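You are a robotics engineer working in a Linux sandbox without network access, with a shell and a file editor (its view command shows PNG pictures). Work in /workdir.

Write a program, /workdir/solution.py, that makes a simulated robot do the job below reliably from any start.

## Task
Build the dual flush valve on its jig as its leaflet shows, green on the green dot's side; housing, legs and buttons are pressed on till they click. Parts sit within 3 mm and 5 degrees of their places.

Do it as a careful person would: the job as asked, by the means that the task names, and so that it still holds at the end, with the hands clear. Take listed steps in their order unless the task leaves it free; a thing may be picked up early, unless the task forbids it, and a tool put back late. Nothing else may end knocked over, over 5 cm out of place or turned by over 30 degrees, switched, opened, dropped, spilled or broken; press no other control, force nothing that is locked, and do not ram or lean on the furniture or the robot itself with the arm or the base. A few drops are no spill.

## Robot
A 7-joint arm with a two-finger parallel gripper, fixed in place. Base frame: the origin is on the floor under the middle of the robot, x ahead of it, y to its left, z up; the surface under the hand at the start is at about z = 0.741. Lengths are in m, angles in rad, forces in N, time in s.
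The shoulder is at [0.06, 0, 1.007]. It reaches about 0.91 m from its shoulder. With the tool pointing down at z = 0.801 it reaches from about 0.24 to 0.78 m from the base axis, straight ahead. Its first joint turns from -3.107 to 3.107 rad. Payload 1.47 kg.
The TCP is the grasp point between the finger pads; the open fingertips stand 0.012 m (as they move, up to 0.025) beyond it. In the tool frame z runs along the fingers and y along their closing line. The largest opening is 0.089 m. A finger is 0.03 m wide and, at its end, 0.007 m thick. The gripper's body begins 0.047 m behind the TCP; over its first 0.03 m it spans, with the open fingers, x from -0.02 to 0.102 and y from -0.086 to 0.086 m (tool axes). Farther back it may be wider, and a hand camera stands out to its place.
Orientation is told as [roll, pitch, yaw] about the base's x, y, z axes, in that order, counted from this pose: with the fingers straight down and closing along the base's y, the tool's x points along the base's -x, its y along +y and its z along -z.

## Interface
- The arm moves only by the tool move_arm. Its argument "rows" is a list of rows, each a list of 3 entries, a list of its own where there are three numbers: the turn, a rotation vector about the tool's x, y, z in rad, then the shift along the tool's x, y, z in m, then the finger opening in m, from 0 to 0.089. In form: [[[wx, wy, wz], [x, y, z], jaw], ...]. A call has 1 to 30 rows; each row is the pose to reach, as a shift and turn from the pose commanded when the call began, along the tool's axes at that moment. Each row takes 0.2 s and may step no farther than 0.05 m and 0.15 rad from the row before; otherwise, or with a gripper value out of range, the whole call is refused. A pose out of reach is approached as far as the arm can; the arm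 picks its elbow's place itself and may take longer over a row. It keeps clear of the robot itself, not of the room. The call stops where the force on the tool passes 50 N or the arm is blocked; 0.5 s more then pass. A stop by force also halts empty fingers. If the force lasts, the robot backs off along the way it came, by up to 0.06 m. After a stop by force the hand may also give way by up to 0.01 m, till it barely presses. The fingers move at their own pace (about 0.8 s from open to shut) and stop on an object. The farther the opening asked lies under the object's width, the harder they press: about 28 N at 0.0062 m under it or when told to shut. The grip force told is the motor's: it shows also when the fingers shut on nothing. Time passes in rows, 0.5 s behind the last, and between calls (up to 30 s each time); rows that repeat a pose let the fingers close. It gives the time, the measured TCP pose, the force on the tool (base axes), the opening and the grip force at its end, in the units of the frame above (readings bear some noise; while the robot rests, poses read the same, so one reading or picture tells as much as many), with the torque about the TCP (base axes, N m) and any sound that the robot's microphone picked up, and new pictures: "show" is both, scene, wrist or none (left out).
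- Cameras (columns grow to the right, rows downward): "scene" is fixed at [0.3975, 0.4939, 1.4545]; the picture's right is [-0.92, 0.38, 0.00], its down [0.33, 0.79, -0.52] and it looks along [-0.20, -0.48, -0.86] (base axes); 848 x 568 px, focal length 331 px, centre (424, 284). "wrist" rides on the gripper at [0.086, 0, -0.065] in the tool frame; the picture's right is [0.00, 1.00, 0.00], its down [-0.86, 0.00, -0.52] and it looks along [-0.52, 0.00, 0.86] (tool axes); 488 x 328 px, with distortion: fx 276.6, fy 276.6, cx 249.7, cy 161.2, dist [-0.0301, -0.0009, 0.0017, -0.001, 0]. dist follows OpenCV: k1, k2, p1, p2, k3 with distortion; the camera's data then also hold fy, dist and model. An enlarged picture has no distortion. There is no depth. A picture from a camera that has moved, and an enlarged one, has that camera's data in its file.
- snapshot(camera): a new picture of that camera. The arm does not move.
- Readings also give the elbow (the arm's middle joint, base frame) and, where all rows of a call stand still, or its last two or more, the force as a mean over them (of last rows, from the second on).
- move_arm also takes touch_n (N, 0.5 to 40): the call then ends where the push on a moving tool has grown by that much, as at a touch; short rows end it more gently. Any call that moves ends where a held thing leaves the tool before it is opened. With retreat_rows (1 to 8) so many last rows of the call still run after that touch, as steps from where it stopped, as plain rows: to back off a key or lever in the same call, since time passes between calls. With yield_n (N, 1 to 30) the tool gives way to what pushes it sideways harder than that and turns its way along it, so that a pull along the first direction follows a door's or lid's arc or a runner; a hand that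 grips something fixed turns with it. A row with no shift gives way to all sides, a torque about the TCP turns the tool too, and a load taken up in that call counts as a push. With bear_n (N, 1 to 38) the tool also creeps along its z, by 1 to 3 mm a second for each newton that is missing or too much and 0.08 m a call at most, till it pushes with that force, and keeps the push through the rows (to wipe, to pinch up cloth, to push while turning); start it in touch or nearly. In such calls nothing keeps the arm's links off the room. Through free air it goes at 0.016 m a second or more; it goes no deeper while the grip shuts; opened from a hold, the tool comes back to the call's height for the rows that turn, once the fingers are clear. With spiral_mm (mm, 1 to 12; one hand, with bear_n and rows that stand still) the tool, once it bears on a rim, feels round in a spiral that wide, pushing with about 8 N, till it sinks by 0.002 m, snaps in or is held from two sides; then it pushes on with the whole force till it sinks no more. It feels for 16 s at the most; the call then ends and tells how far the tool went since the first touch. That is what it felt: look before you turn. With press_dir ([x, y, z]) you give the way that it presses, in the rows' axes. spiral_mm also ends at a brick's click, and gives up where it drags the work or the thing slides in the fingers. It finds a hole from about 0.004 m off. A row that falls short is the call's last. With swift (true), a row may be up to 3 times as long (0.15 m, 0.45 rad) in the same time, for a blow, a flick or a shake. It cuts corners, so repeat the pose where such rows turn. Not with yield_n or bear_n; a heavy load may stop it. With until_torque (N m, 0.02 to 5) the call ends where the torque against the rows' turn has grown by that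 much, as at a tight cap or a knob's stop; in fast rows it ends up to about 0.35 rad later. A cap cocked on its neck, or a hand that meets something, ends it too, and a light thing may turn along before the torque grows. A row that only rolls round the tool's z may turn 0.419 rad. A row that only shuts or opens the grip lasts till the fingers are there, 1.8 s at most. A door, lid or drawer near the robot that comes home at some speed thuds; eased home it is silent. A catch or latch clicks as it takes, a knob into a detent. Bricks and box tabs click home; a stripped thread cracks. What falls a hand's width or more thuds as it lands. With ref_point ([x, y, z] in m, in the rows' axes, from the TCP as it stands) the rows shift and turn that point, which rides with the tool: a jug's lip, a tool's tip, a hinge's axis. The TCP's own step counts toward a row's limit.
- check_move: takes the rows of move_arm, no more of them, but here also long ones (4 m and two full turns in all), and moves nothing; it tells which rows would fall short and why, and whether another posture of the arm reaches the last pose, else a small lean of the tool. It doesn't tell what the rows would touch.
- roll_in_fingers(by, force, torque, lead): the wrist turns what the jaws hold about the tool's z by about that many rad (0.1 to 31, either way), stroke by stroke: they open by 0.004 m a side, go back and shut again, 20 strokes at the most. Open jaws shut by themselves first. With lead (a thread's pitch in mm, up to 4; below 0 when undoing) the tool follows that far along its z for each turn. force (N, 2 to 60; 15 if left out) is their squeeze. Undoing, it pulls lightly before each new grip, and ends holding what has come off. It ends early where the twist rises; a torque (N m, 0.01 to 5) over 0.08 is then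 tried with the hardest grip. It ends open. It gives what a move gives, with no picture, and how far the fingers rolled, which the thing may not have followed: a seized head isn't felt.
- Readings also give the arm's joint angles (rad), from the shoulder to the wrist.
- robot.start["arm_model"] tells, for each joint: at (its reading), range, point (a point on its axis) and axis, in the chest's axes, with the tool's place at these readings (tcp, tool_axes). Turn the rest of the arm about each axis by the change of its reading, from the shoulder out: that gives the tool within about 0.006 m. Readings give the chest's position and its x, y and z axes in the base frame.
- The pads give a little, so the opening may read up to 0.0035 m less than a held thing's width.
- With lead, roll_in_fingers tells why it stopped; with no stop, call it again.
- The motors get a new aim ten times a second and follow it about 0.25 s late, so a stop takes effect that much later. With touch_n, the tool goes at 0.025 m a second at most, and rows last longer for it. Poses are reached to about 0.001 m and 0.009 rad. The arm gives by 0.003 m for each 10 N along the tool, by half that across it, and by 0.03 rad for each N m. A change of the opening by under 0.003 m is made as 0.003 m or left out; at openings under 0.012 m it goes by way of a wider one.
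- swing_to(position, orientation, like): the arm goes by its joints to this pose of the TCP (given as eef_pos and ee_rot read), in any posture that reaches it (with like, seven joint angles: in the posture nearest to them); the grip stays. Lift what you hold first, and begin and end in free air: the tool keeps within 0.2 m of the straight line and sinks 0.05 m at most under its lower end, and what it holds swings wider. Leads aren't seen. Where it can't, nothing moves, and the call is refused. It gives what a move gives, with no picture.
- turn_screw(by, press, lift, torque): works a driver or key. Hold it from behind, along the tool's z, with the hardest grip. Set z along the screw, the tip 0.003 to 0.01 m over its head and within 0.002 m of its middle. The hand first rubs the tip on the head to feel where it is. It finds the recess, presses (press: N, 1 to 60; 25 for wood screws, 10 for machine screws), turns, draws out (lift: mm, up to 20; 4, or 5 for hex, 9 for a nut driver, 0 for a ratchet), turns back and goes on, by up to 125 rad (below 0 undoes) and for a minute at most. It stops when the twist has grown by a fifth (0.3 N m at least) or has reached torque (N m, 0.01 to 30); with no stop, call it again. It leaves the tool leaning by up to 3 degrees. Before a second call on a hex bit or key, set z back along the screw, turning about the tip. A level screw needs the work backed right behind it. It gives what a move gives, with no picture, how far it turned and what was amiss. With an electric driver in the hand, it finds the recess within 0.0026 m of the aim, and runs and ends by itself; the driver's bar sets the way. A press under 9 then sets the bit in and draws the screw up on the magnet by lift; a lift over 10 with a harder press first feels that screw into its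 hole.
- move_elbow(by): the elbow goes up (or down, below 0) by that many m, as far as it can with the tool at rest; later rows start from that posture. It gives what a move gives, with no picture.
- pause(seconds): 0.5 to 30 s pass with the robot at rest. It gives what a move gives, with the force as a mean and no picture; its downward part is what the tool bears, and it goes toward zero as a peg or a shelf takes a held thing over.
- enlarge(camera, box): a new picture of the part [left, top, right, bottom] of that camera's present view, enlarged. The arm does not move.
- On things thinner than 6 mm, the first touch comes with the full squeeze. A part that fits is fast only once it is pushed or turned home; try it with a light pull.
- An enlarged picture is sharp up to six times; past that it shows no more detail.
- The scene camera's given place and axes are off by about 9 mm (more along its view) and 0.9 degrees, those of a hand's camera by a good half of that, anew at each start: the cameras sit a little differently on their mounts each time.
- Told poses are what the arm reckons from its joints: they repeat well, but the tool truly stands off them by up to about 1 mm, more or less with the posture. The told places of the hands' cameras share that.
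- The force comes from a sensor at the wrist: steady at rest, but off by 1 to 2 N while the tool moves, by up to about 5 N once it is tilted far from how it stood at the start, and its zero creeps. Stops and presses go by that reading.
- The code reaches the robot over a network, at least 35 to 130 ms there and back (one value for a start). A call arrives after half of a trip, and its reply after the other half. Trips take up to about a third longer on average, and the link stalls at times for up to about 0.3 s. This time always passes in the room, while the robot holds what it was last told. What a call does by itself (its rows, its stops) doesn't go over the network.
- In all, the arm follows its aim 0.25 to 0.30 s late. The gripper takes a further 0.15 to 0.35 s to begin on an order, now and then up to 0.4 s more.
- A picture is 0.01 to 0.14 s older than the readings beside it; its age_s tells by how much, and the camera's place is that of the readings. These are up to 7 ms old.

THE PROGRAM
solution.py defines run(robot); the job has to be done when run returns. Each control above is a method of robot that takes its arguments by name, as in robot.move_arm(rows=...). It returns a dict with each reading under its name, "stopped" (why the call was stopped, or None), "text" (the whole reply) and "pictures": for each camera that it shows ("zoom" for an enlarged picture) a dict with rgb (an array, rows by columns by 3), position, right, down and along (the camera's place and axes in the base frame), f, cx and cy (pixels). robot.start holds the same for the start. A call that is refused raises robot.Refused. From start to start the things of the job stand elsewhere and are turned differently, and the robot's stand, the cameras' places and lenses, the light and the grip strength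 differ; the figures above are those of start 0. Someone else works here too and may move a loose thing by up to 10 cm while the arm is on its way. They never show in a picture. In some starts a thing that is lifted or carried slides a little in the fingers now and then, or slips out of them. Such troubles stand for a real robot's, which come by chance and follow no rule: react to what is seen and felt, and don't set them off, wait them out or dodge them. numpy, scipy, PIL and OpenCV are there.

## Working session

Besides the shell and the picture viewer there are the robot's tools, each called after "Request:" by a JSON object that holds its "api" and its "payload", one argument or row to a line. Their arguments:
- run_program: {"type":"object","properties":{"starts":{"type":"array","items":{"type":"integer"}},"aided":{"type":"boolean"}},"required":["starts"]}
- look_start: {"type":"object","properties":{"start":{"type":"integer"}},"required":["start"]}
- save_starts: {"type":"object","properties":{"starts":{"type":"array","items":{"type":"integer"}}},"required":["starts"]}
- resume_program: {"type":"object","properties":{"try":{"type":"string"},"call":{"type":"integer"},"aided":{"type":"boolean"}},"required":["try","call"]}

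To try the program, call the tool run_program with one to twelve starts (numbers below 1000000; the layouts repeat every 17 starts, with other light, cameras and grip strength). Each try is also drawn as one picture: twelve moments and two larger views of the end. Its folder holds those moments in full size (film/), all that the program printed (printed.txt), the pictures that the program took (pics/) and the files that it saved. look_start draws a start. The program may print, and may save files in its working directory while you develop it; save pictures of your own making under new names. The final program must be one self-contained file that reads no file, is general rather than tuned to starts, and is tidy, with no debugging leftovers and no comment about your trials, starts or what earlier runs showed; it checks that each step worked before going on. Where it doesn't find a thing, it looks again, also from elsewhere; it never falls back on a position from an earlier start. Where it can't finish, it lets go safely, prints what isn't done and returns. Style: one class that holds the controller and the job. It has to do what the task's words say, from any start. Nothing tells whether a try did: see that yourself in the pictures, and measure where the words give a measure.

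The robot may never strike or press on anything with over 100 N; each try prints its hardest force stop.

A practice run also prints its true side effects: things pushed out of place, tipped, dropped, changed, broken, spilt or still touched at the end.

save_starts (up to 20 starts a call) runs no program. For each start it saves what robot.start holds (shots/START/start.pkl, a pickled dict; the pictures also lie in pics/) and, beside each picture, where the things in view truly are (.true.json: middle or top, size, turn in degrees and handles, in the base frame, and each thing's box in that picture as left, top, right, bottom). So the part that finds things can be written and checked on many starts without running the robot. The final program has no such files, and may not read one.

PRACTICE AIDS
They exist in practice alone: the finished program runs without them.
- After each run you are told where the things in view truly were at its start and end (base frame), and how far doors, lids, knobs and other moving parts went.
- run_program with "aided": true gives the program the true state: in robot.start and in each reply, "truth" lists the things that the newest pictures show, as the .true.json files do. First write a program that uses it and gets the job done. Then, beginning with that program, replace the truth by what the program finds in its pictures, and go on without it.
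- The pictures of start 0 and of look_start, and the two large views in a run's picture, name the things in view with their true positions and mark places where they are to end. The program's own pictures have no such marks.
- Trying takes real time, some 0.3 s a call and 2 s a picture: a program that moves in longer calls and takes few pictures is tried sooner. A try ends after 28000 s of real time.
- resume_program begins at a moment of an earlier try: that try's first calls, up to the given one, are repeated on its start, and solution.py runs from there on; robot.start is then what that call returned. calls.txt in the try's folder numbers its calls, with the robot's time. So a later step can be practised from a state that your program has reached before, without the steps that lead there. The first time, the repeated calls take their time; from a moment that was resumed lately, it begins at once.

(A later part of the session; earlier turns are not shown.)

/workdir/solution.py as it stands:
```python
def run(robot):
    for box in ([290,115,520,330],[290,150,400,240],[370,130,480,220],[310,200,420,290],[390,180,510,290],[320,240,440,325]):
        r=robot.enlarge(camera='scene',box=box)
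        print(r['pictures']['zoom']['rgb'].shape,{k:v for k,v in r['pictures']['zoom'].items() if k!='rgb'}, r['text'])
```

```bash
cd /workdir && ls -R runs | head -40; cat runs/002_start6/calls.txt; python3 -c "
from PIL import Image
import glob
f=sorted(glob.glob('runs/002_start6/pics/*zoom*.png'))
print(f)
M=Image.new('RGB',(848*2,568*3))
for i,s in enumerate(f):
    M.paste(Image.open(s),((i%2)*848,(i//2)*568))
M.save('dev/leaf.png')
"
```

```text
runs:
002_start6

runs/002_start6:
calls.txt
film
film.png
pics
printed.txt
solution.py

runs/002_start6/film:
00_0s.png
01_0s.png
02_0s.png
03_0s.png
04_0s.png
05_0s.png
06_0s.png
07_0s.png
08_0s.png
09_0s.png
10_0s.png
11_0s.png

runs/002_start6/pics:
000_scene.json
000_scene.png
000_wrist.json
000_wrist.png
001_zoom.json
001_zoom.png
002_zoom.json
002_zoom.png
003_zoom.json
003_zoom.png
004_zoom.json
004_zoom.png
005_zoom.json
005_zoom.png
1 0.1 s enlarge
2 0.1 s enlarge
3 0.2 s enlarge
4 0.3 s enlarge
5 0.4 s enlarge
6 0.5 s enlarge
['runs/002_start6/pics/001_zoom.png', 'runs/002_start6/pics/002_zoom.png', 'runs/002_start6/pics/003_zoom.png', 'runs/002_start6/pics/004_zoom.png', 'runs/002_start6/pics/005_zoom.png', 'runs/002_start6/pics/006_zoom.png']
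```

View /workdir/dev/leaf.png

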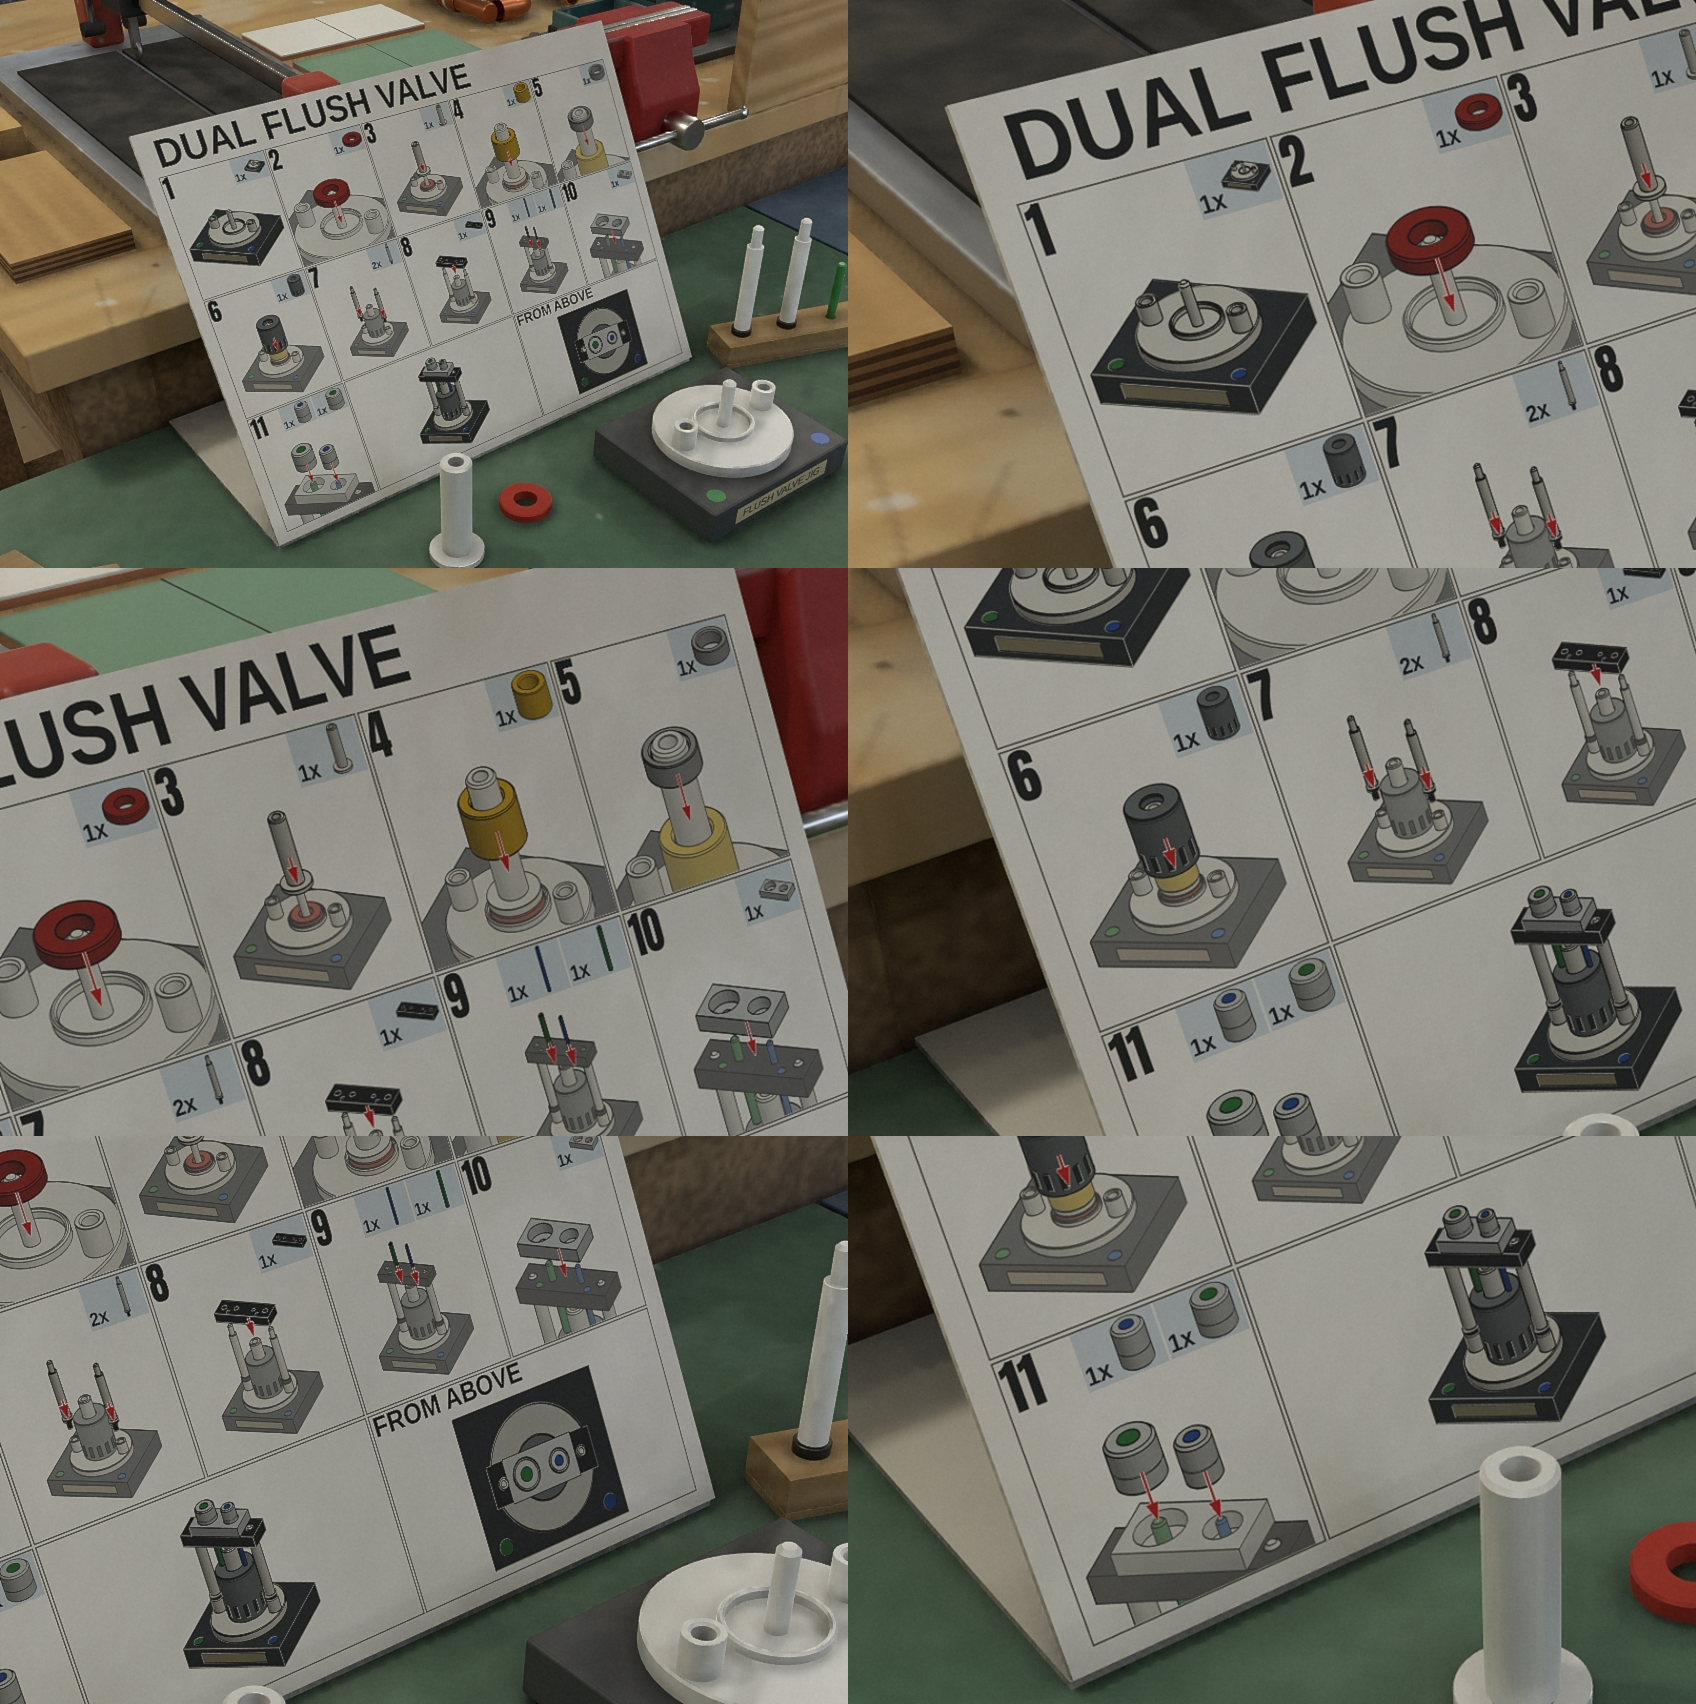

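View /workdir/runs/002_start6/film.png

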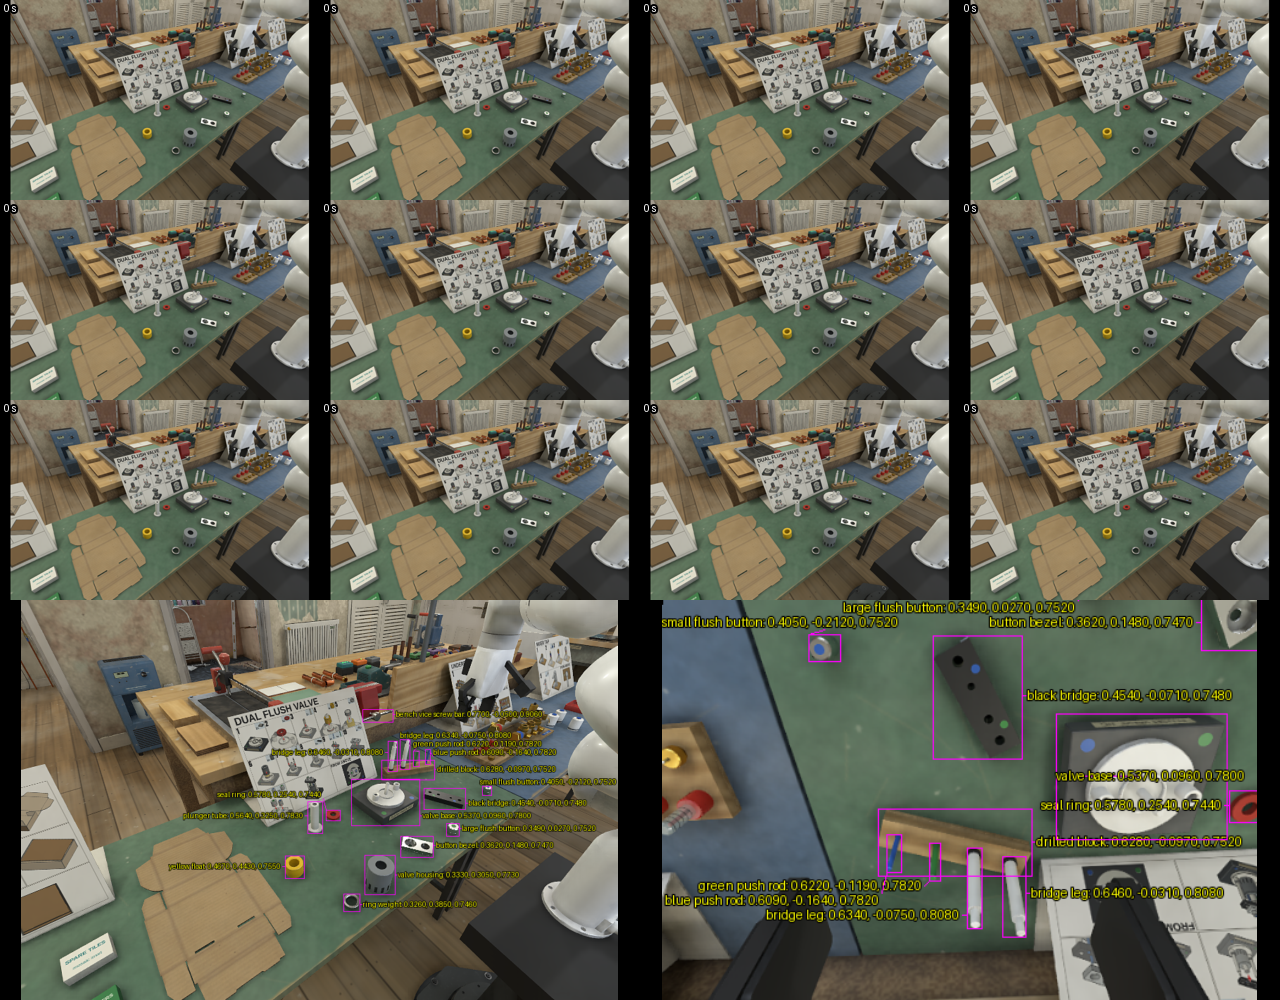

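View /workdir/dev/m2.png

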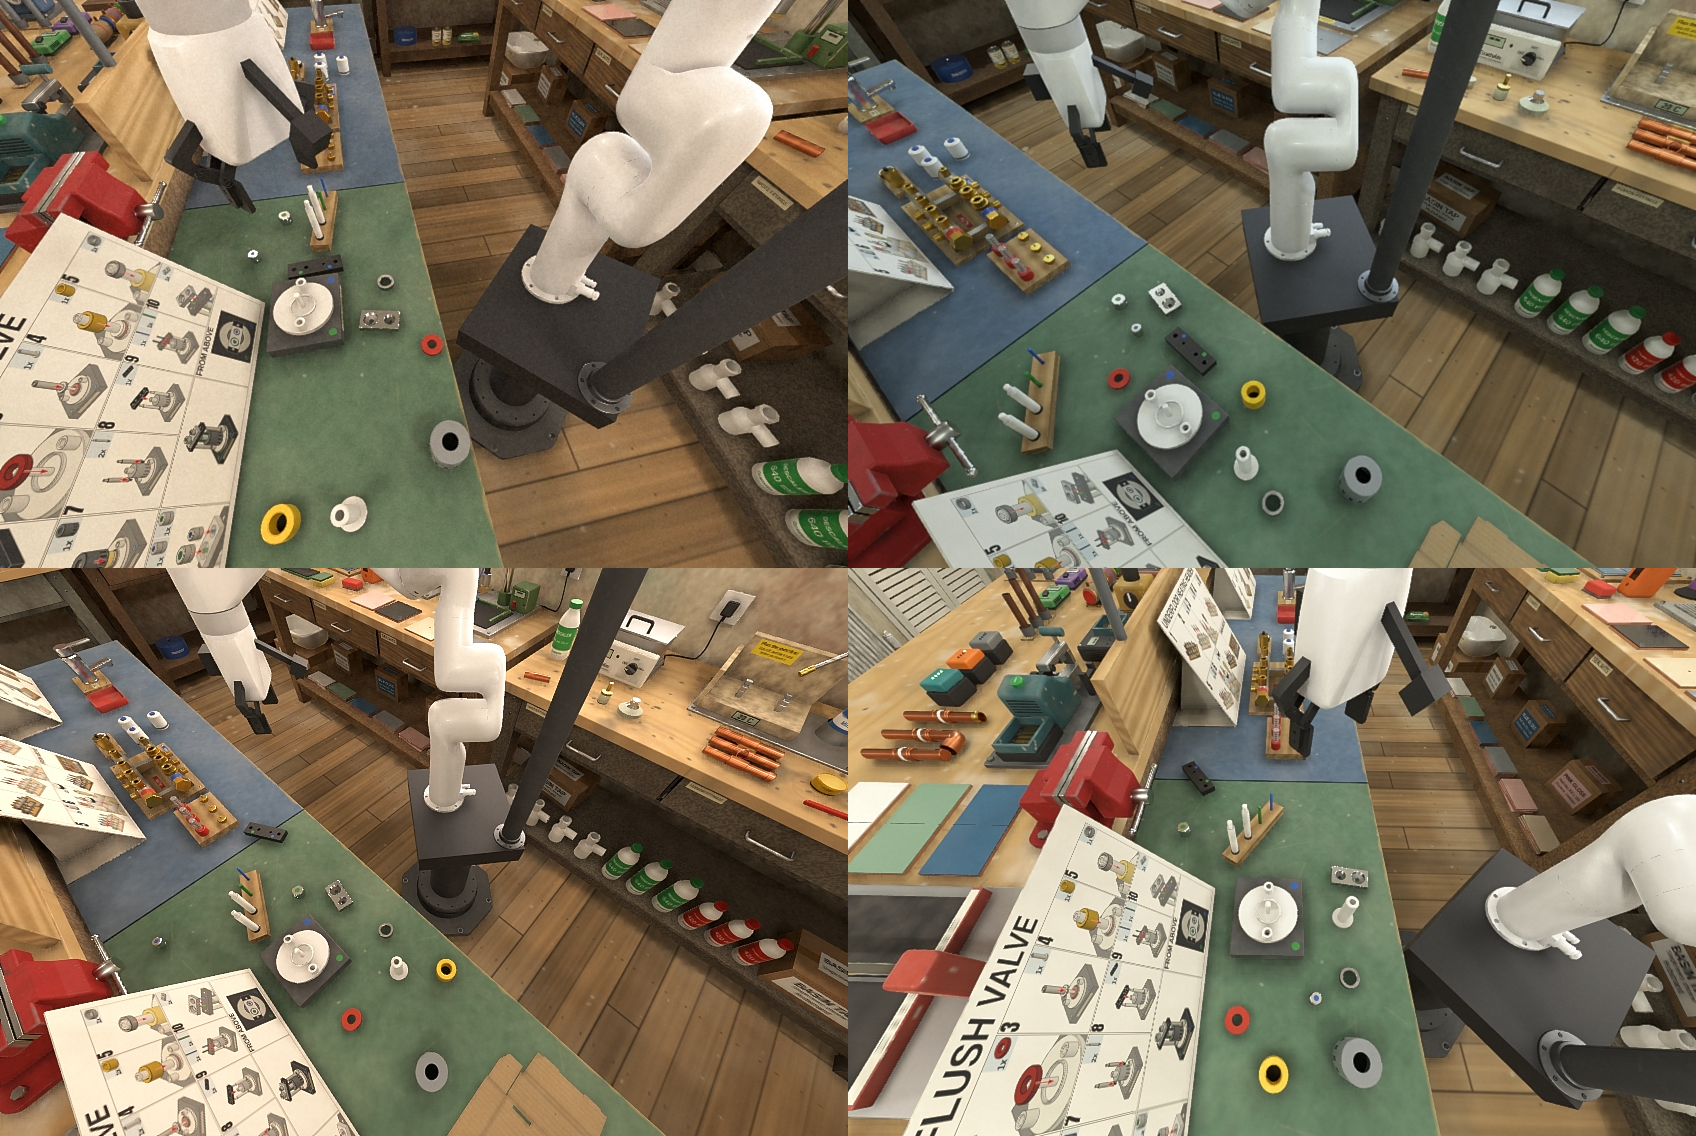

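View /workdir/dev/m3.png

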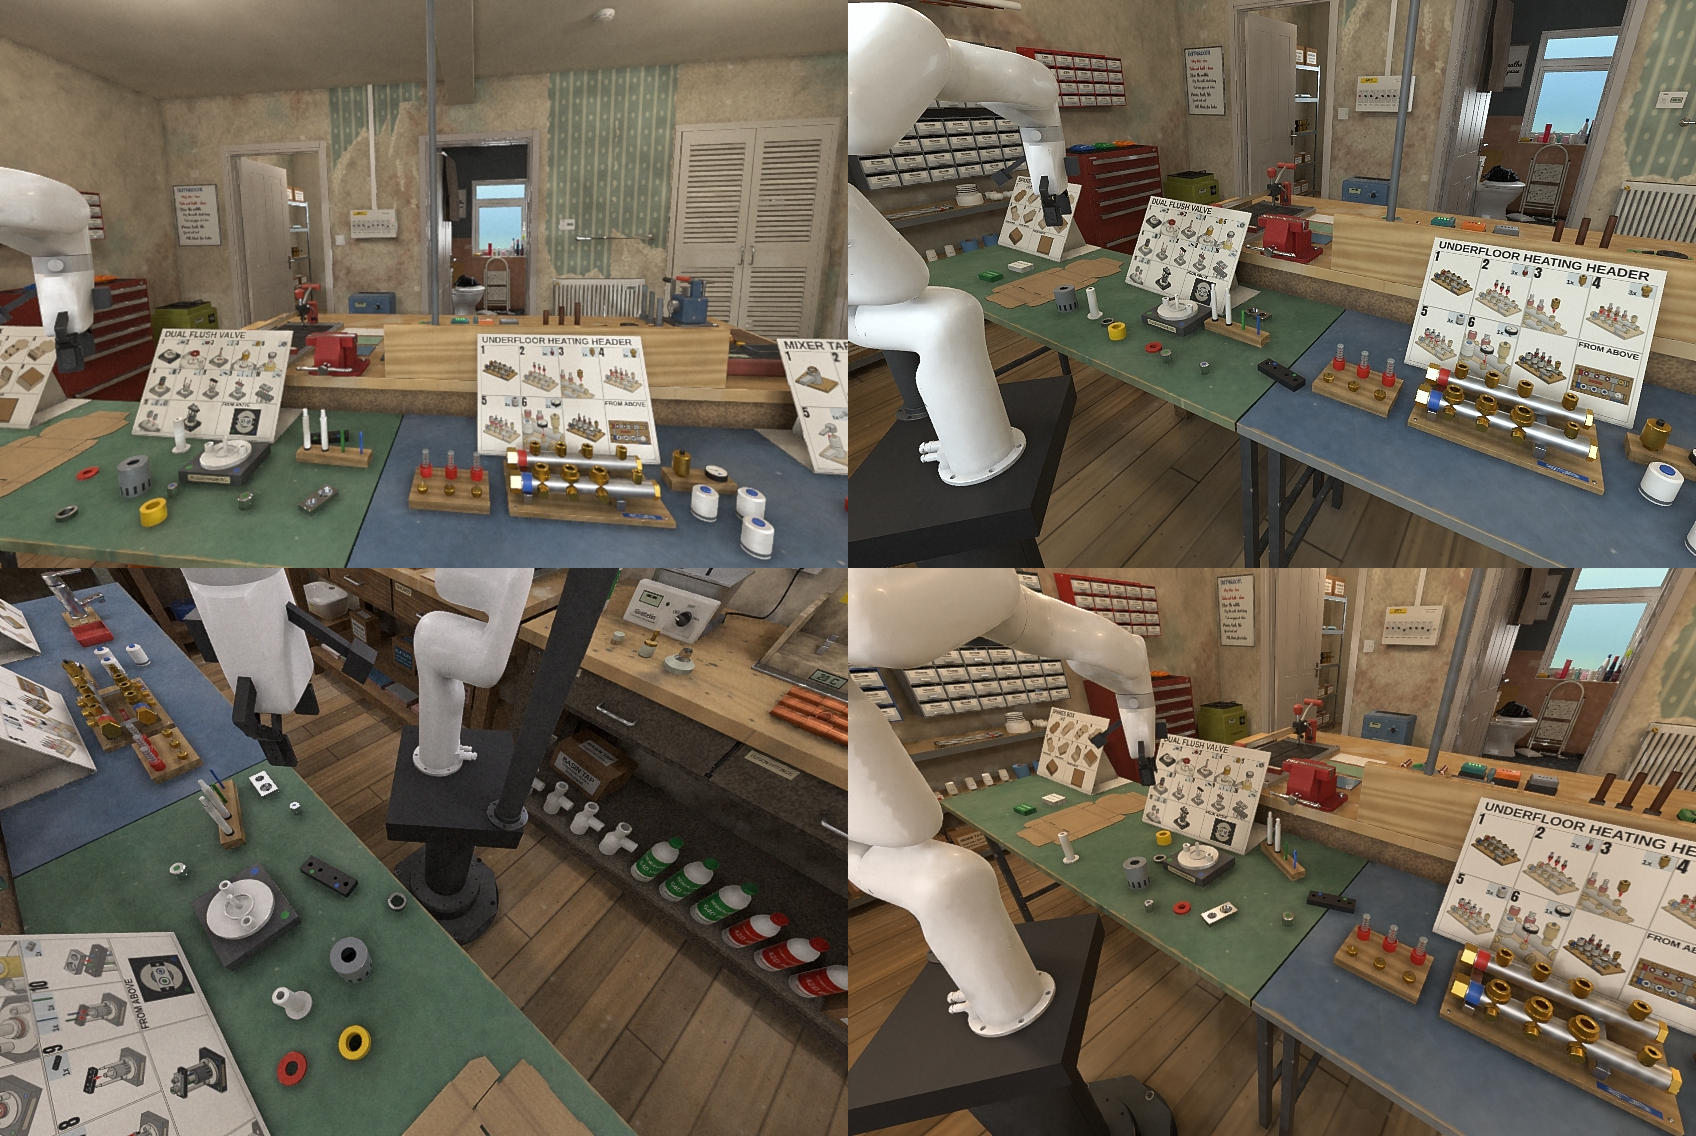

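```bash
cd /workdir && df -h . | tail -1
cat > dev/explore1.py <<'E'
import numpy as np, pickle, os, sys
from scipy.spatial.transform import Rotation as Rot
R0=np.diag([-1.,1,-1])
def wrap(a): return (a+np.pi)%(2*np.pi)-np.pi
def tool(yaw,pitch=0.): return Rot.from_euler('z',yaw).as_matrix()@Rot.from_euler('y',pitch).as_matrix()@R0
class X:
    def __init__(s,robot):
        s.r=robot; s.log=[]; s.take(robot.start,'start'); s.jaw=0.089
    def take(s,r,tag):
        s.log.append((tag,dict(r)))
        if 'eef_pos' in r:
            s.last=r; s.p=np.array(r['eef_pos']); s.R=Rot.from_euler('xyz',r['ee_rot']).as_matrix()@R0
        return r
    def yp(s):
        e=Rot.from_matrix(s.R@R0).as_euler('xyz'); return e[2],e[1]
    def go(s,p,yaw,pitch=0.,jaw=None,show='none',tag='',**kw):
        if jaw is not None: s.jaw=jaw
        p=np.array(p,float); y0,p0=s.yp()
        az=lambda q: np.arctan2(q[1],q[0]-.06)
        w0=wrap(y0-az(s.p)-np.pi)
        q7=s.last['joint angles'][6]
        if abs(w0+q7)>np.pi: w0-=2*np.pi*np.sign(w0)
        w1=wrap(yaw-az(p)-np.pi)
        dy=w1-w0+az(p)-az(s.p)
        n=int(max(np.linalg.norm(p-s.p)/.04,(abs(dy)+abs(pitch-p0))/.13,1)+.999)
        P=[(s.p+(p-s.p)*(i+1)/n,tool(y0+dy*(i+1)/n,p0+(pitch-p0)*(i+1)/n)) for i in range(n)]
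        while P:
            c,P=P[:20],P[20:]
            rows=[[Rot.from_matrix(s.R.T@R).as_rotvec().tolist(),(s.R.T@(q-s.p)).tolist(),s.jaw] for q,R in c]
            r=s.take(s.r.move_arm(rows=rows,**({'show':show} if show!='none' and not P else {}),**kw),tag)
        s.out.write(f"{tag} err {np.round((s.p-p)*1000,1)} {np.round(Rot.from_matrix(s.R@tool(yaw,pitch).T).as_rotvec()*1000,1)} q {r['joint angles']} {r['stopped']} t {r['time_s']}\n")
        return r
    def zoom(s,cam,pic,pt,rad,tag):
        d=np.array(pt)-pic['position']; z=d@pic['along']
        u=pic['cx']+pic['f']*(d@pic['right'])/z; v=pic['cy']+pic['f']*(d@pic['down'])/z
        h=pic['f']*rad/z; w=h*1.49
        H,W=pic['rgb'].shape[:2]
        box=[int(max(0,u-w)),int(max(0,v-h)),int(min(W,u+w)),int(min(H,v+h))]
        try: return s.take(s.r.enlarge(camera=cam,box=box),tag)
        except s.r.Refused as e: print('refused',e)
def run(robot):
    s=X(robot); s.out=open('log.txt','w')
    T={}
    for t in robot.start['truth']: T.setdefault(t['name'],t)
    b=T['valve base']; z0=b['foot_top_z'][0]; c=np.array(b['centre'][:2]); jy=np.radians(b['yaw'])
    def view(xy,h,yaw,rad,zc,tag,back=0.0):
        p=np.r_[np.array(xy)-back*np.array([np.cos(yaw),np.sin(yaw)]),z0+h]
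        s.go(np.r_[p[:2],max(p[2],z0+.2)],yaw,tag=tag)
        s.go(p,yaw,tag=tag)
        r=s.go(p,yaw,show='wrist',tag=tag)
        s.zoom('wrist',r['pictures']['wrist'],np.r_[xy,z0+zc],rad,'z '+tag)
        if h<.2: s.go(np.r_[p[:2],z0+.2],yaw,tag=tag)
    for k in (4,3,2,1,0):
        view(c,.17,jy+np.pi+k*np.pi/4,.085,.04,f'jig{k}')
    for n in ['seal ring','plunger tube','yellow float','ring weight','valve housing','button bezel','large flush button','black bridge','small flush button','blue push rod','green push rod','bridge leg']:
        t=T[n]; xy=np.array(t['centre'][:2]); top=t['foot_top_z'][1]-z0
        yaws=[jy+np.pi,jy+np.pi*1.5] if 'rod' not in n and 'leg' not in n else [jy+np.pi*.75,jy+np.pi*1.25]
        for yaw in yaws:
            view(xy,max(top+.06,.16 if 'rod' in n else .125),yaw,max(t['size'])*.55+.01,top/2,n)
    r=s.go(np.r_[c-[.08,-.1],z0+.2],jy+np.pi*1.32,show='both',tag='fingers')
    for j in (.089,.06,.04,.02,0.):
        s.go(s.p,jy+np.pi*1.32,jaw=j,tag='fingers'); s.take(robot.pause(seconds=1.),'p')
        r=s.go(s.p,jy+np.pi*1.32,jaw=j,show='wrist',tag='fingers')
        s.zoom('scene',robot.start['pictures']['scene'],s.p+[0,0,.04],.09,'z fingers')
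    r=s.go(s.p,jy+np.pi*.82,tag='fingers')
    s.zoom('scene',robot.start['pictures']['scene'],s.p+[0,0,.08],.13,'z fingers')
    print(r['text']); print(os.getcwd(), os.cpu_count(), sys.version)
    pickle.dump(s.log,open('log.pkl','wb')); s.out.close()
E
cp dev/explore1.py solution.py
```

```text
/dev/vda        252G  1.4G   80G   2% /
```

Request:
{"api": "run_program", "payload": {
  "starts": [6],
  "aided": true
}}

```text
start 6: the program ran to its end; ended at 202 s after 169 calls; force stops 0; side effects: none; picture: runs/003_start6/film.png
truly, at the start (base frame, m): seal ring middle [0.578, 0.254, 0.744], turned -9.0 degrees; plunger tube middle [0.564, 0.325, 0.783], turned 88.0 degrees; yellow float middle [0.467, 0.443, 0.755], turned 140.0 degrees; ring weight middle [0.326, 0.385, 0.746], turned -165.0 degrees; black bridge middle [0.454, -0.071, 0.748], turned -151.0 degrees; green push rod middle [0.622, -0.119, 0.782], turned -106.0 degrees; blue push rod middle [0.609, -0.164, 0.782], turned -106.0 degrees; button bezel middle [0.362, 0.148, 0.747], turned -143.0 degrees; valve housing middle [0.333, 0.305, 0.773], turned -53.0 degrees; bridge leg middle [0.646, -0.031, 0.808], turned -106.0 degrees; bridge leg middle [0.634, -0.075, 0.808], turned -106.0 degrees; large flush button middle [0.349, 0.027, 0.752], turned -9.0 degrees; small flush button middle [0.405, -0.212, 0.752], turned 37.0 degrees; drilled block middle [0.628, -0.097, 0.752], turned -106.0 degrees; valve base middle [0.537, 0.096, 0.78], turned -86.0 degrees; bench vice screw bar middle [0.77, -0.05, 0.906], turned to 0.0 degrees (shut 0.0, open 200.0)
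truly, at the end (base frame, m): seal ring middle [0.578, 0.254, 0.744], turned -9.0 degrees; plunger tube middle [0.564, 0.325, 0.783], turned 88.0 degrees; yellow float middle [0.467, 0.443, 0.755], turned 140.0 degrees; ring weight middle [0.326, 0.385, 0.746], turned -165.0 degrees; black bridge middle [0.454, -0.071, 0.748], turned -151.0 degrees; green push rod middle [0.622, -0.119, 0.782], turned -106.0 degrees; blue push rod middle [0.609, -0.164, 0.782], turned -106.0 degrees; button bezel middle [0.362, 0.148, 0.747], turned -143.0 degrees; valve housing middle [0.333, 0.305, 0.773], turned -53.0 degrees; bridge leg middle [0.634, -0.075, 0.808], turned -106.0 degrees; large flush button middle [0.349, 0.027, 0.752], turned -9.0 degrees; small flush button middle [0.405, -0.212, 0.752], turned 37.0 degrees; valve base middle [0.537, 0.096, 0.78], turned -86.0 degrees; leaflet middle [0.744, 0.228, 0.873], turned -87.0 degrees; drilled block middle [0.628, -0.097, 0.752], turned -106.0 degrees; brown spares box right side middle [0.471, 0.534, 0.742], turned to -0.0 degrees (shut 90.0, open 0.0)
truly, parts that move: bench vice screw bar turns from 0 (shut) to 200 (open) degrees: 0 at the start, 0 to 0 on the way, 0 at the end; brown spares box right back ear turns from 90 (shut) to 0 (open) degrees: 0 at the start, 0 to 0 on the way, 0 at the end; brown spares box right side turns from 90 (shut) to 0 (open) degrees: -0 at the start, -0 to -0 on the way, -0 at the end; brown spares box right front ear turns from 90 (shut) to 0 (open) degrees: -0 at the start, -0 to -0 on the way, -0 at the end; brown spares box inner wall turns from 90 (shut) to 0 (open) degrees: 0 at the start, 0 to 0 on the way, 0 at the end; bench vice jaw slides from 0 (shut) to 80 (open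) mm: 0 at the start, 0 to 0 on the way, 0 at the end
time_s: 201.7
eef_pos: [0.4576, 0.1966, 0.9383]
ee_rot: [-0.002, 0.0, 1.077]
wrist_force: [-0.1, -0.1, 0.0]
ft_torque: [0.01, -0.02, 0.01]
grip_width: 0.0
grasp_force: 23.2
joint angles: [-0.002, -0.061, 0.454, 2.19, 0.031, 1.005, 2.501]
elbow: [0.089, 0.023, 1.3019]
joints allow a turn about the tool's z of: [0.524, -5.585]
chest position: [0.0, 0.0001, 1.007]
chest axes: [[1.0, 0.0, 0.0], [0.0, 1.0, 0.0], [0.0, 0.0, 1.0]]
/workdir/runs/003_start6 2 3.13.15 (main, Aug  5 2026, 12:25:43) [GCC 15.3.0]
```

```bash
cd /workdir; head -45 runs/003_start6/log.txt | cut -c1-150; cat > dev/mont.py <<'E'
import cv2, numpy as np
def montage(ims,path,cols=3,w=560,labels=None):
    out=[]
    h=int(w*ims[0].shape[0]/ims[0].shape[1])
    for i,im in enumerate(ims):
        im=cv2.resize(np.ascontiguousarray(im),(w,h),interpolation=cv2.INTER_AREA if w<im.shape[1] else cv2.INTER_CUBIC)
        if labels: cv2.putText(im,str(labels[i]),(3,14),0,.45,(255,255,0),1)
        out.append(im)
    while len(out)%cols: out.append(np.zeros_like(out[0]))
    M=np.vstack([np.hstack(out[i:i+cols]) for i in range(0,len(out),cols)])
    cv2.imwrite(path,M[...,::-1])
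E
cd dev; python3 -c "
import pickle
from mont import *
L=pickle.load(open('../runs/003_start6/log.pkl','rb'))
Z=[(t,r['pictures']['zoom']) for t,r in L if 'zoom' in r.get('pictures',{})]
print(Z[0][1]['rgb'].shape,len(Z), [r for t,r in L if t=='z jig4'][0].keys())
montage([z['rgb'] for t,z in Z[:15]],'a.png',3,488,[t+' %d'%z['f'] for t,z in Z[:15]])
montage([z['rgb'] for t,z in Z[15:29]],'b.png',3,488,[t+' %d'%z['f'] for t,z in Z[15:29]])
W=[r['pictures']['wrist']['rgb'] for t,r in L if t=='fingers' and 'wrist' in r.get('pictures',{})]
montage([z['rgb'] for t,z in Z[29:]]+W,'c.png',3,488)
"
```

```text
jig4 err [-0.1 -0.3 -0.1] [-4.8 -2.4  7. ] q [-1.014, 0.267, 1.299, 2.016, -0.298, 1.072, -1.225] None t 8.9
jig4 err [-0.2  0.2 -0.2] [-0.2  3.  -4. ] q [-0.948, 0.323, 1.229, 2.056, -0.358, 1.009, -1.175] None t 9.8
jig4 err [-0.2  0.2 -0.3] [-0.2  3.  -4. ] q [-0.948, 0.321, 1.229, 2.056, -0.358, 1.007, -1.175] None t 10.6
jig4 err [-0.2  0.2  0.4] [ 2.7 -8.8  7. ] q [-1.023, 0.253, 1.3, 2.023, -0.281, 1.058, -1.239] None t 11.6
jig3 err [ 0.1 -0.3 -0.1] [-2.4  4.8 -6.6] q [-0.864, 0.19, 1.117, 2.012, -0.197, 1.059, -0.503] None t 13.6
jig3 err [ 0.5  0.6 -0.2] [-4.   6.1  5.4] q [-0.846, 0.262, 1.11, 2.054, -0.284, 0.993, -0.45] None t 14.4
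jig3 err [-0.3 -1.1  0.3] [4.1 1.7 1.4] q [-0.862, 0.251, 1.117, 2.065, -0.269, 0.981, -0.464] None t 15.2
jig3 err [ 0.7 -0.1  0.4] [ -2.2 -10.1  -7.6] q [-0.899, 0.18, 1.15, 2.026, -0.195, 1.04, -0.504] None t 16.0
jig2 err [-0.5  0.   0.1] [-0.4  5.   2.8] q [-0.773, 0.154, 1.014, 2.018, -0.152, 1.052, 0.239] None t 18.0
jig2 err [-0.5  1.  -0.2] [ 5.1 -1.6  6.8] q [-0.745, 0.206, 0.988, 2.07, -0.202, 0.965, 0.272] None t 18.8
jig2 err [ 0.5 -0.5 -0.5] [-2.3  3.9 -3.2] q [-0.737, 0.213, 0.981, 2.061, -0.215, 0.976, 0.29] None t 19.6
jig2 err [-0.5 -0.1  0.2] [ 2.3 -3.9 -3.2] q [-0.766, 0.138, 1.002, 2.03, -0.134, 1.037, 0.234] None t 20.4
jig1 err [0.3 0.1 0.2] [-0.5 -3.6 -2. ] q [-0.665, 0.126, 0.895, 2.025, -0.117, 1.037, 1.002] None t 22.4
jig1 err [-1.   0.3 -0.2] [-2.8 -0.2 -0. ] q [-0.709, 0.194, 0.949, 2.07, -0.194, 0.967, 1.058] None t 23.2
jig1 err [ 0.6 -0.5  0.4] [-2.8 -0.2 -0. ] q [-0.707, 0.197, 0.946, 2.065, -0.197, 0.97, 1.058] None t 24.0
jig1 err [0.4 0.1 0.3] [2.  2.3 2. ] q [-0.723, 0.143, 0.958, 2.018, -0.131, 1.045, 1.011] None t 24.9
jig0 err [ 0.   0.1 -0.3] [-0.4  5.   2.4] q [-0.623, 0.129, 0.853, 2.016, -0.112, 1.047, 1.782] None t 26.9
jig0 err [-0.1  0.  -0.3] [ 2.5 -6.8  3.4] q [-0.607, 0.166, 0.836, 2.077, -0.152, 0.951, 1.808] None t 27.7
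jig0 err [-0.2 -0.3  0.2] [-0.3  5.  -6.6] q [-0.602, 0.176, 0.833, 2.063, -0.157, 0.97, 1.82] None t 28.5
jig0 err [-0.1  0.2 -0.6] [-1.9 -2.1  3.4] q [-0.611, 0.119, 0.84, 2.026, -0.105, 1.035, 1.775] None t 29.3
seal ring err [ 0.5 -0.4  0.3] [-1.  -0.1 -5.6] q [-0.192, 0.511, 0.817, 1.604, -0.394, 1.201, 2.211] None t 30.9
seal ring err [0.3 0.7 0.2] [6.  0.4 7.4] q [-0.183, 0.599, 0.777, 1.709, -0.475, 1.031, 2.251] None t 31.9
seal ring err [ 0.1 -0.5 -0.3] [-9.  -0.6 -5.6] q [-0.173, 0.597, 0.77, 1.707, -0.48, 1.037, 2.267] None t 32.7
seal ring err [-0.4 -0.3 -0.3] [ 4.   0.3 -3.6] q [-0.215, 0.513, 0.84, 1.613, -0.4, 1.196, 2.215] None t 33.7
seal ring err [-0.5  0.1  0.3] [1.7 4.1 5.8] q [-0.374, 0.654, 1.105, 1.59, -0.6, 1.278, 0.752] None t 36.9
seal ring err [ 0.4  0.  -0.4] [-3.8 -2.3  3.8] q [-0.354, 0.749, 1.042, 1.686, -0.71, 1.134, 0.82] None t 37.9
seal ring err [ 0.4 -0.3  1.3] [ 3.6 -8.8 -7.2] q [-0.365, 0.74, 1.047, 1.696, -0.707, 1.121, 0.829] None t 38.7
seal ring err [ 0.   0.4 -0.8] [1.5 7.1 3.8] q [-0.367, 0.658, 1.1, 1.585, -0.599, 1.281, 0.754] None t 39.8
plunger tube err [ 1.1 -0.8 -0.3] [-2.3  3.9 -3.6] q [-0.021, 0.602, 0.803, 1.477, -0.443, 1.255, 2.339] None t 42.9
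plunger tube err [-0.5  0.8  0.7] [-1.6 -5.1  0.4] q [-0.009, 0.639, 0.759, 1.574, -0.48, 1.117, 2.365] None t 44.0
plunger tube err [ 0.3  0.  -0.9] [ 4.8  2.3 -0.6] q [-0.014, 0.646, 0.761, 1.571, -0.475, 1.119, 2.358] None t 44.8
plunger tube err [-0.3  0.5  1.2] [-1.7 -4.1 -0.6] q [-0.024, 0.597, 0.81, 1.484, -0.447, 1.25, 2.34] None t 46.0
plunger tube err [ 0.3 -1.  -1.1] [-0.4  5.   7.8] q [-0.175, 0.735, 1.075, 1.464, -0.649, 1.333, 0.869] None t 49.1
plunger tube err [0.4 0.5 0.7] [-4.8 -3.3 -5.2] q [-0.161, 0.775, 1.016, 1.548, -0.695, 1.211, 0.915] None t 50.1
plunger tube err [-0.1  0.3  0.4] [0.7 4.1 3.8] q [-0.166, 0.778, 1.019, 1.548, -0.689, 1.213, 0.901] None t 50.9
plunger tube err [-1.  -0.9 -0.3] [ 4.   0.3 -7.2] q [-0.185, 0.73, 1.084, 1.477, -0.651, 1.325, 0.887] None t 52.0
yellow float err [-0.1  0.  -0.7] [ 0.2 -3.   6.4] q [0.23, 0.607, 0.813, 1.477, -0.456, 1.251, 2.592] None t 55.2
yellow float err [-0.4  0.4 -0.4] [-2.  -0.1 -1.6] q [0.232, 0.691, 0.78, 1.578, -0.531, 1.096, 2.649] None t 56.3
yellow float err [ 0.4 -0.5  0. ] [-2.  -0.1 -1.6] q [0.23, 0.689, 0.78, 1.578, -0.529, 1.096, 2.646] None t 57.1
yellow float err [ 0.4 -0.3  0.9] [ 0.1 -2.  -1.6] q [0.236, 0.604, 0.805, 1.473, -0.447, 1.255, 2.595] None t 58.2
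yellow float err [-0.9  0.3 -0.1] [2.  0.1 3.8] q [0.079, 0.747, 1.091, 1.457, -0.667, 1.339, 1.138] None t 61.4
yellow float err [-0.3  0.  -0.2] [1.9 2.1 1.8] q [0.082, 0.826, 1.028, 1.56, -0.744, 1.189, 1.185] None t 62.6
yellow float err [ 0.  -0.1 -0.1] [1.9 2.1 1.8] q [0.082, 0.826, 1.028, 1.56, -0.744, 1.189, 1.185] None t 63.3
yellow float err [ 0.2  0.1 -0.1] [-2.  -0.1 -5.2] q [0.094, 0.735, 1.065, 1.452, -0.648, 1.335, 1.136] None t 64.4
ring weight err [ 0.1 -0.2 -1.1] [ 0.3 -4.  -1.6] q [-0.143, 0.052, 1.122, 2.098, -0.058, 1.019, 2.513] None t 67.7
(327, 488, 3) 35 dict_keys(['stopped', 'text', '1.44 times; it has an f, cx and cy of its own', 'truth', 'pictures'])
```

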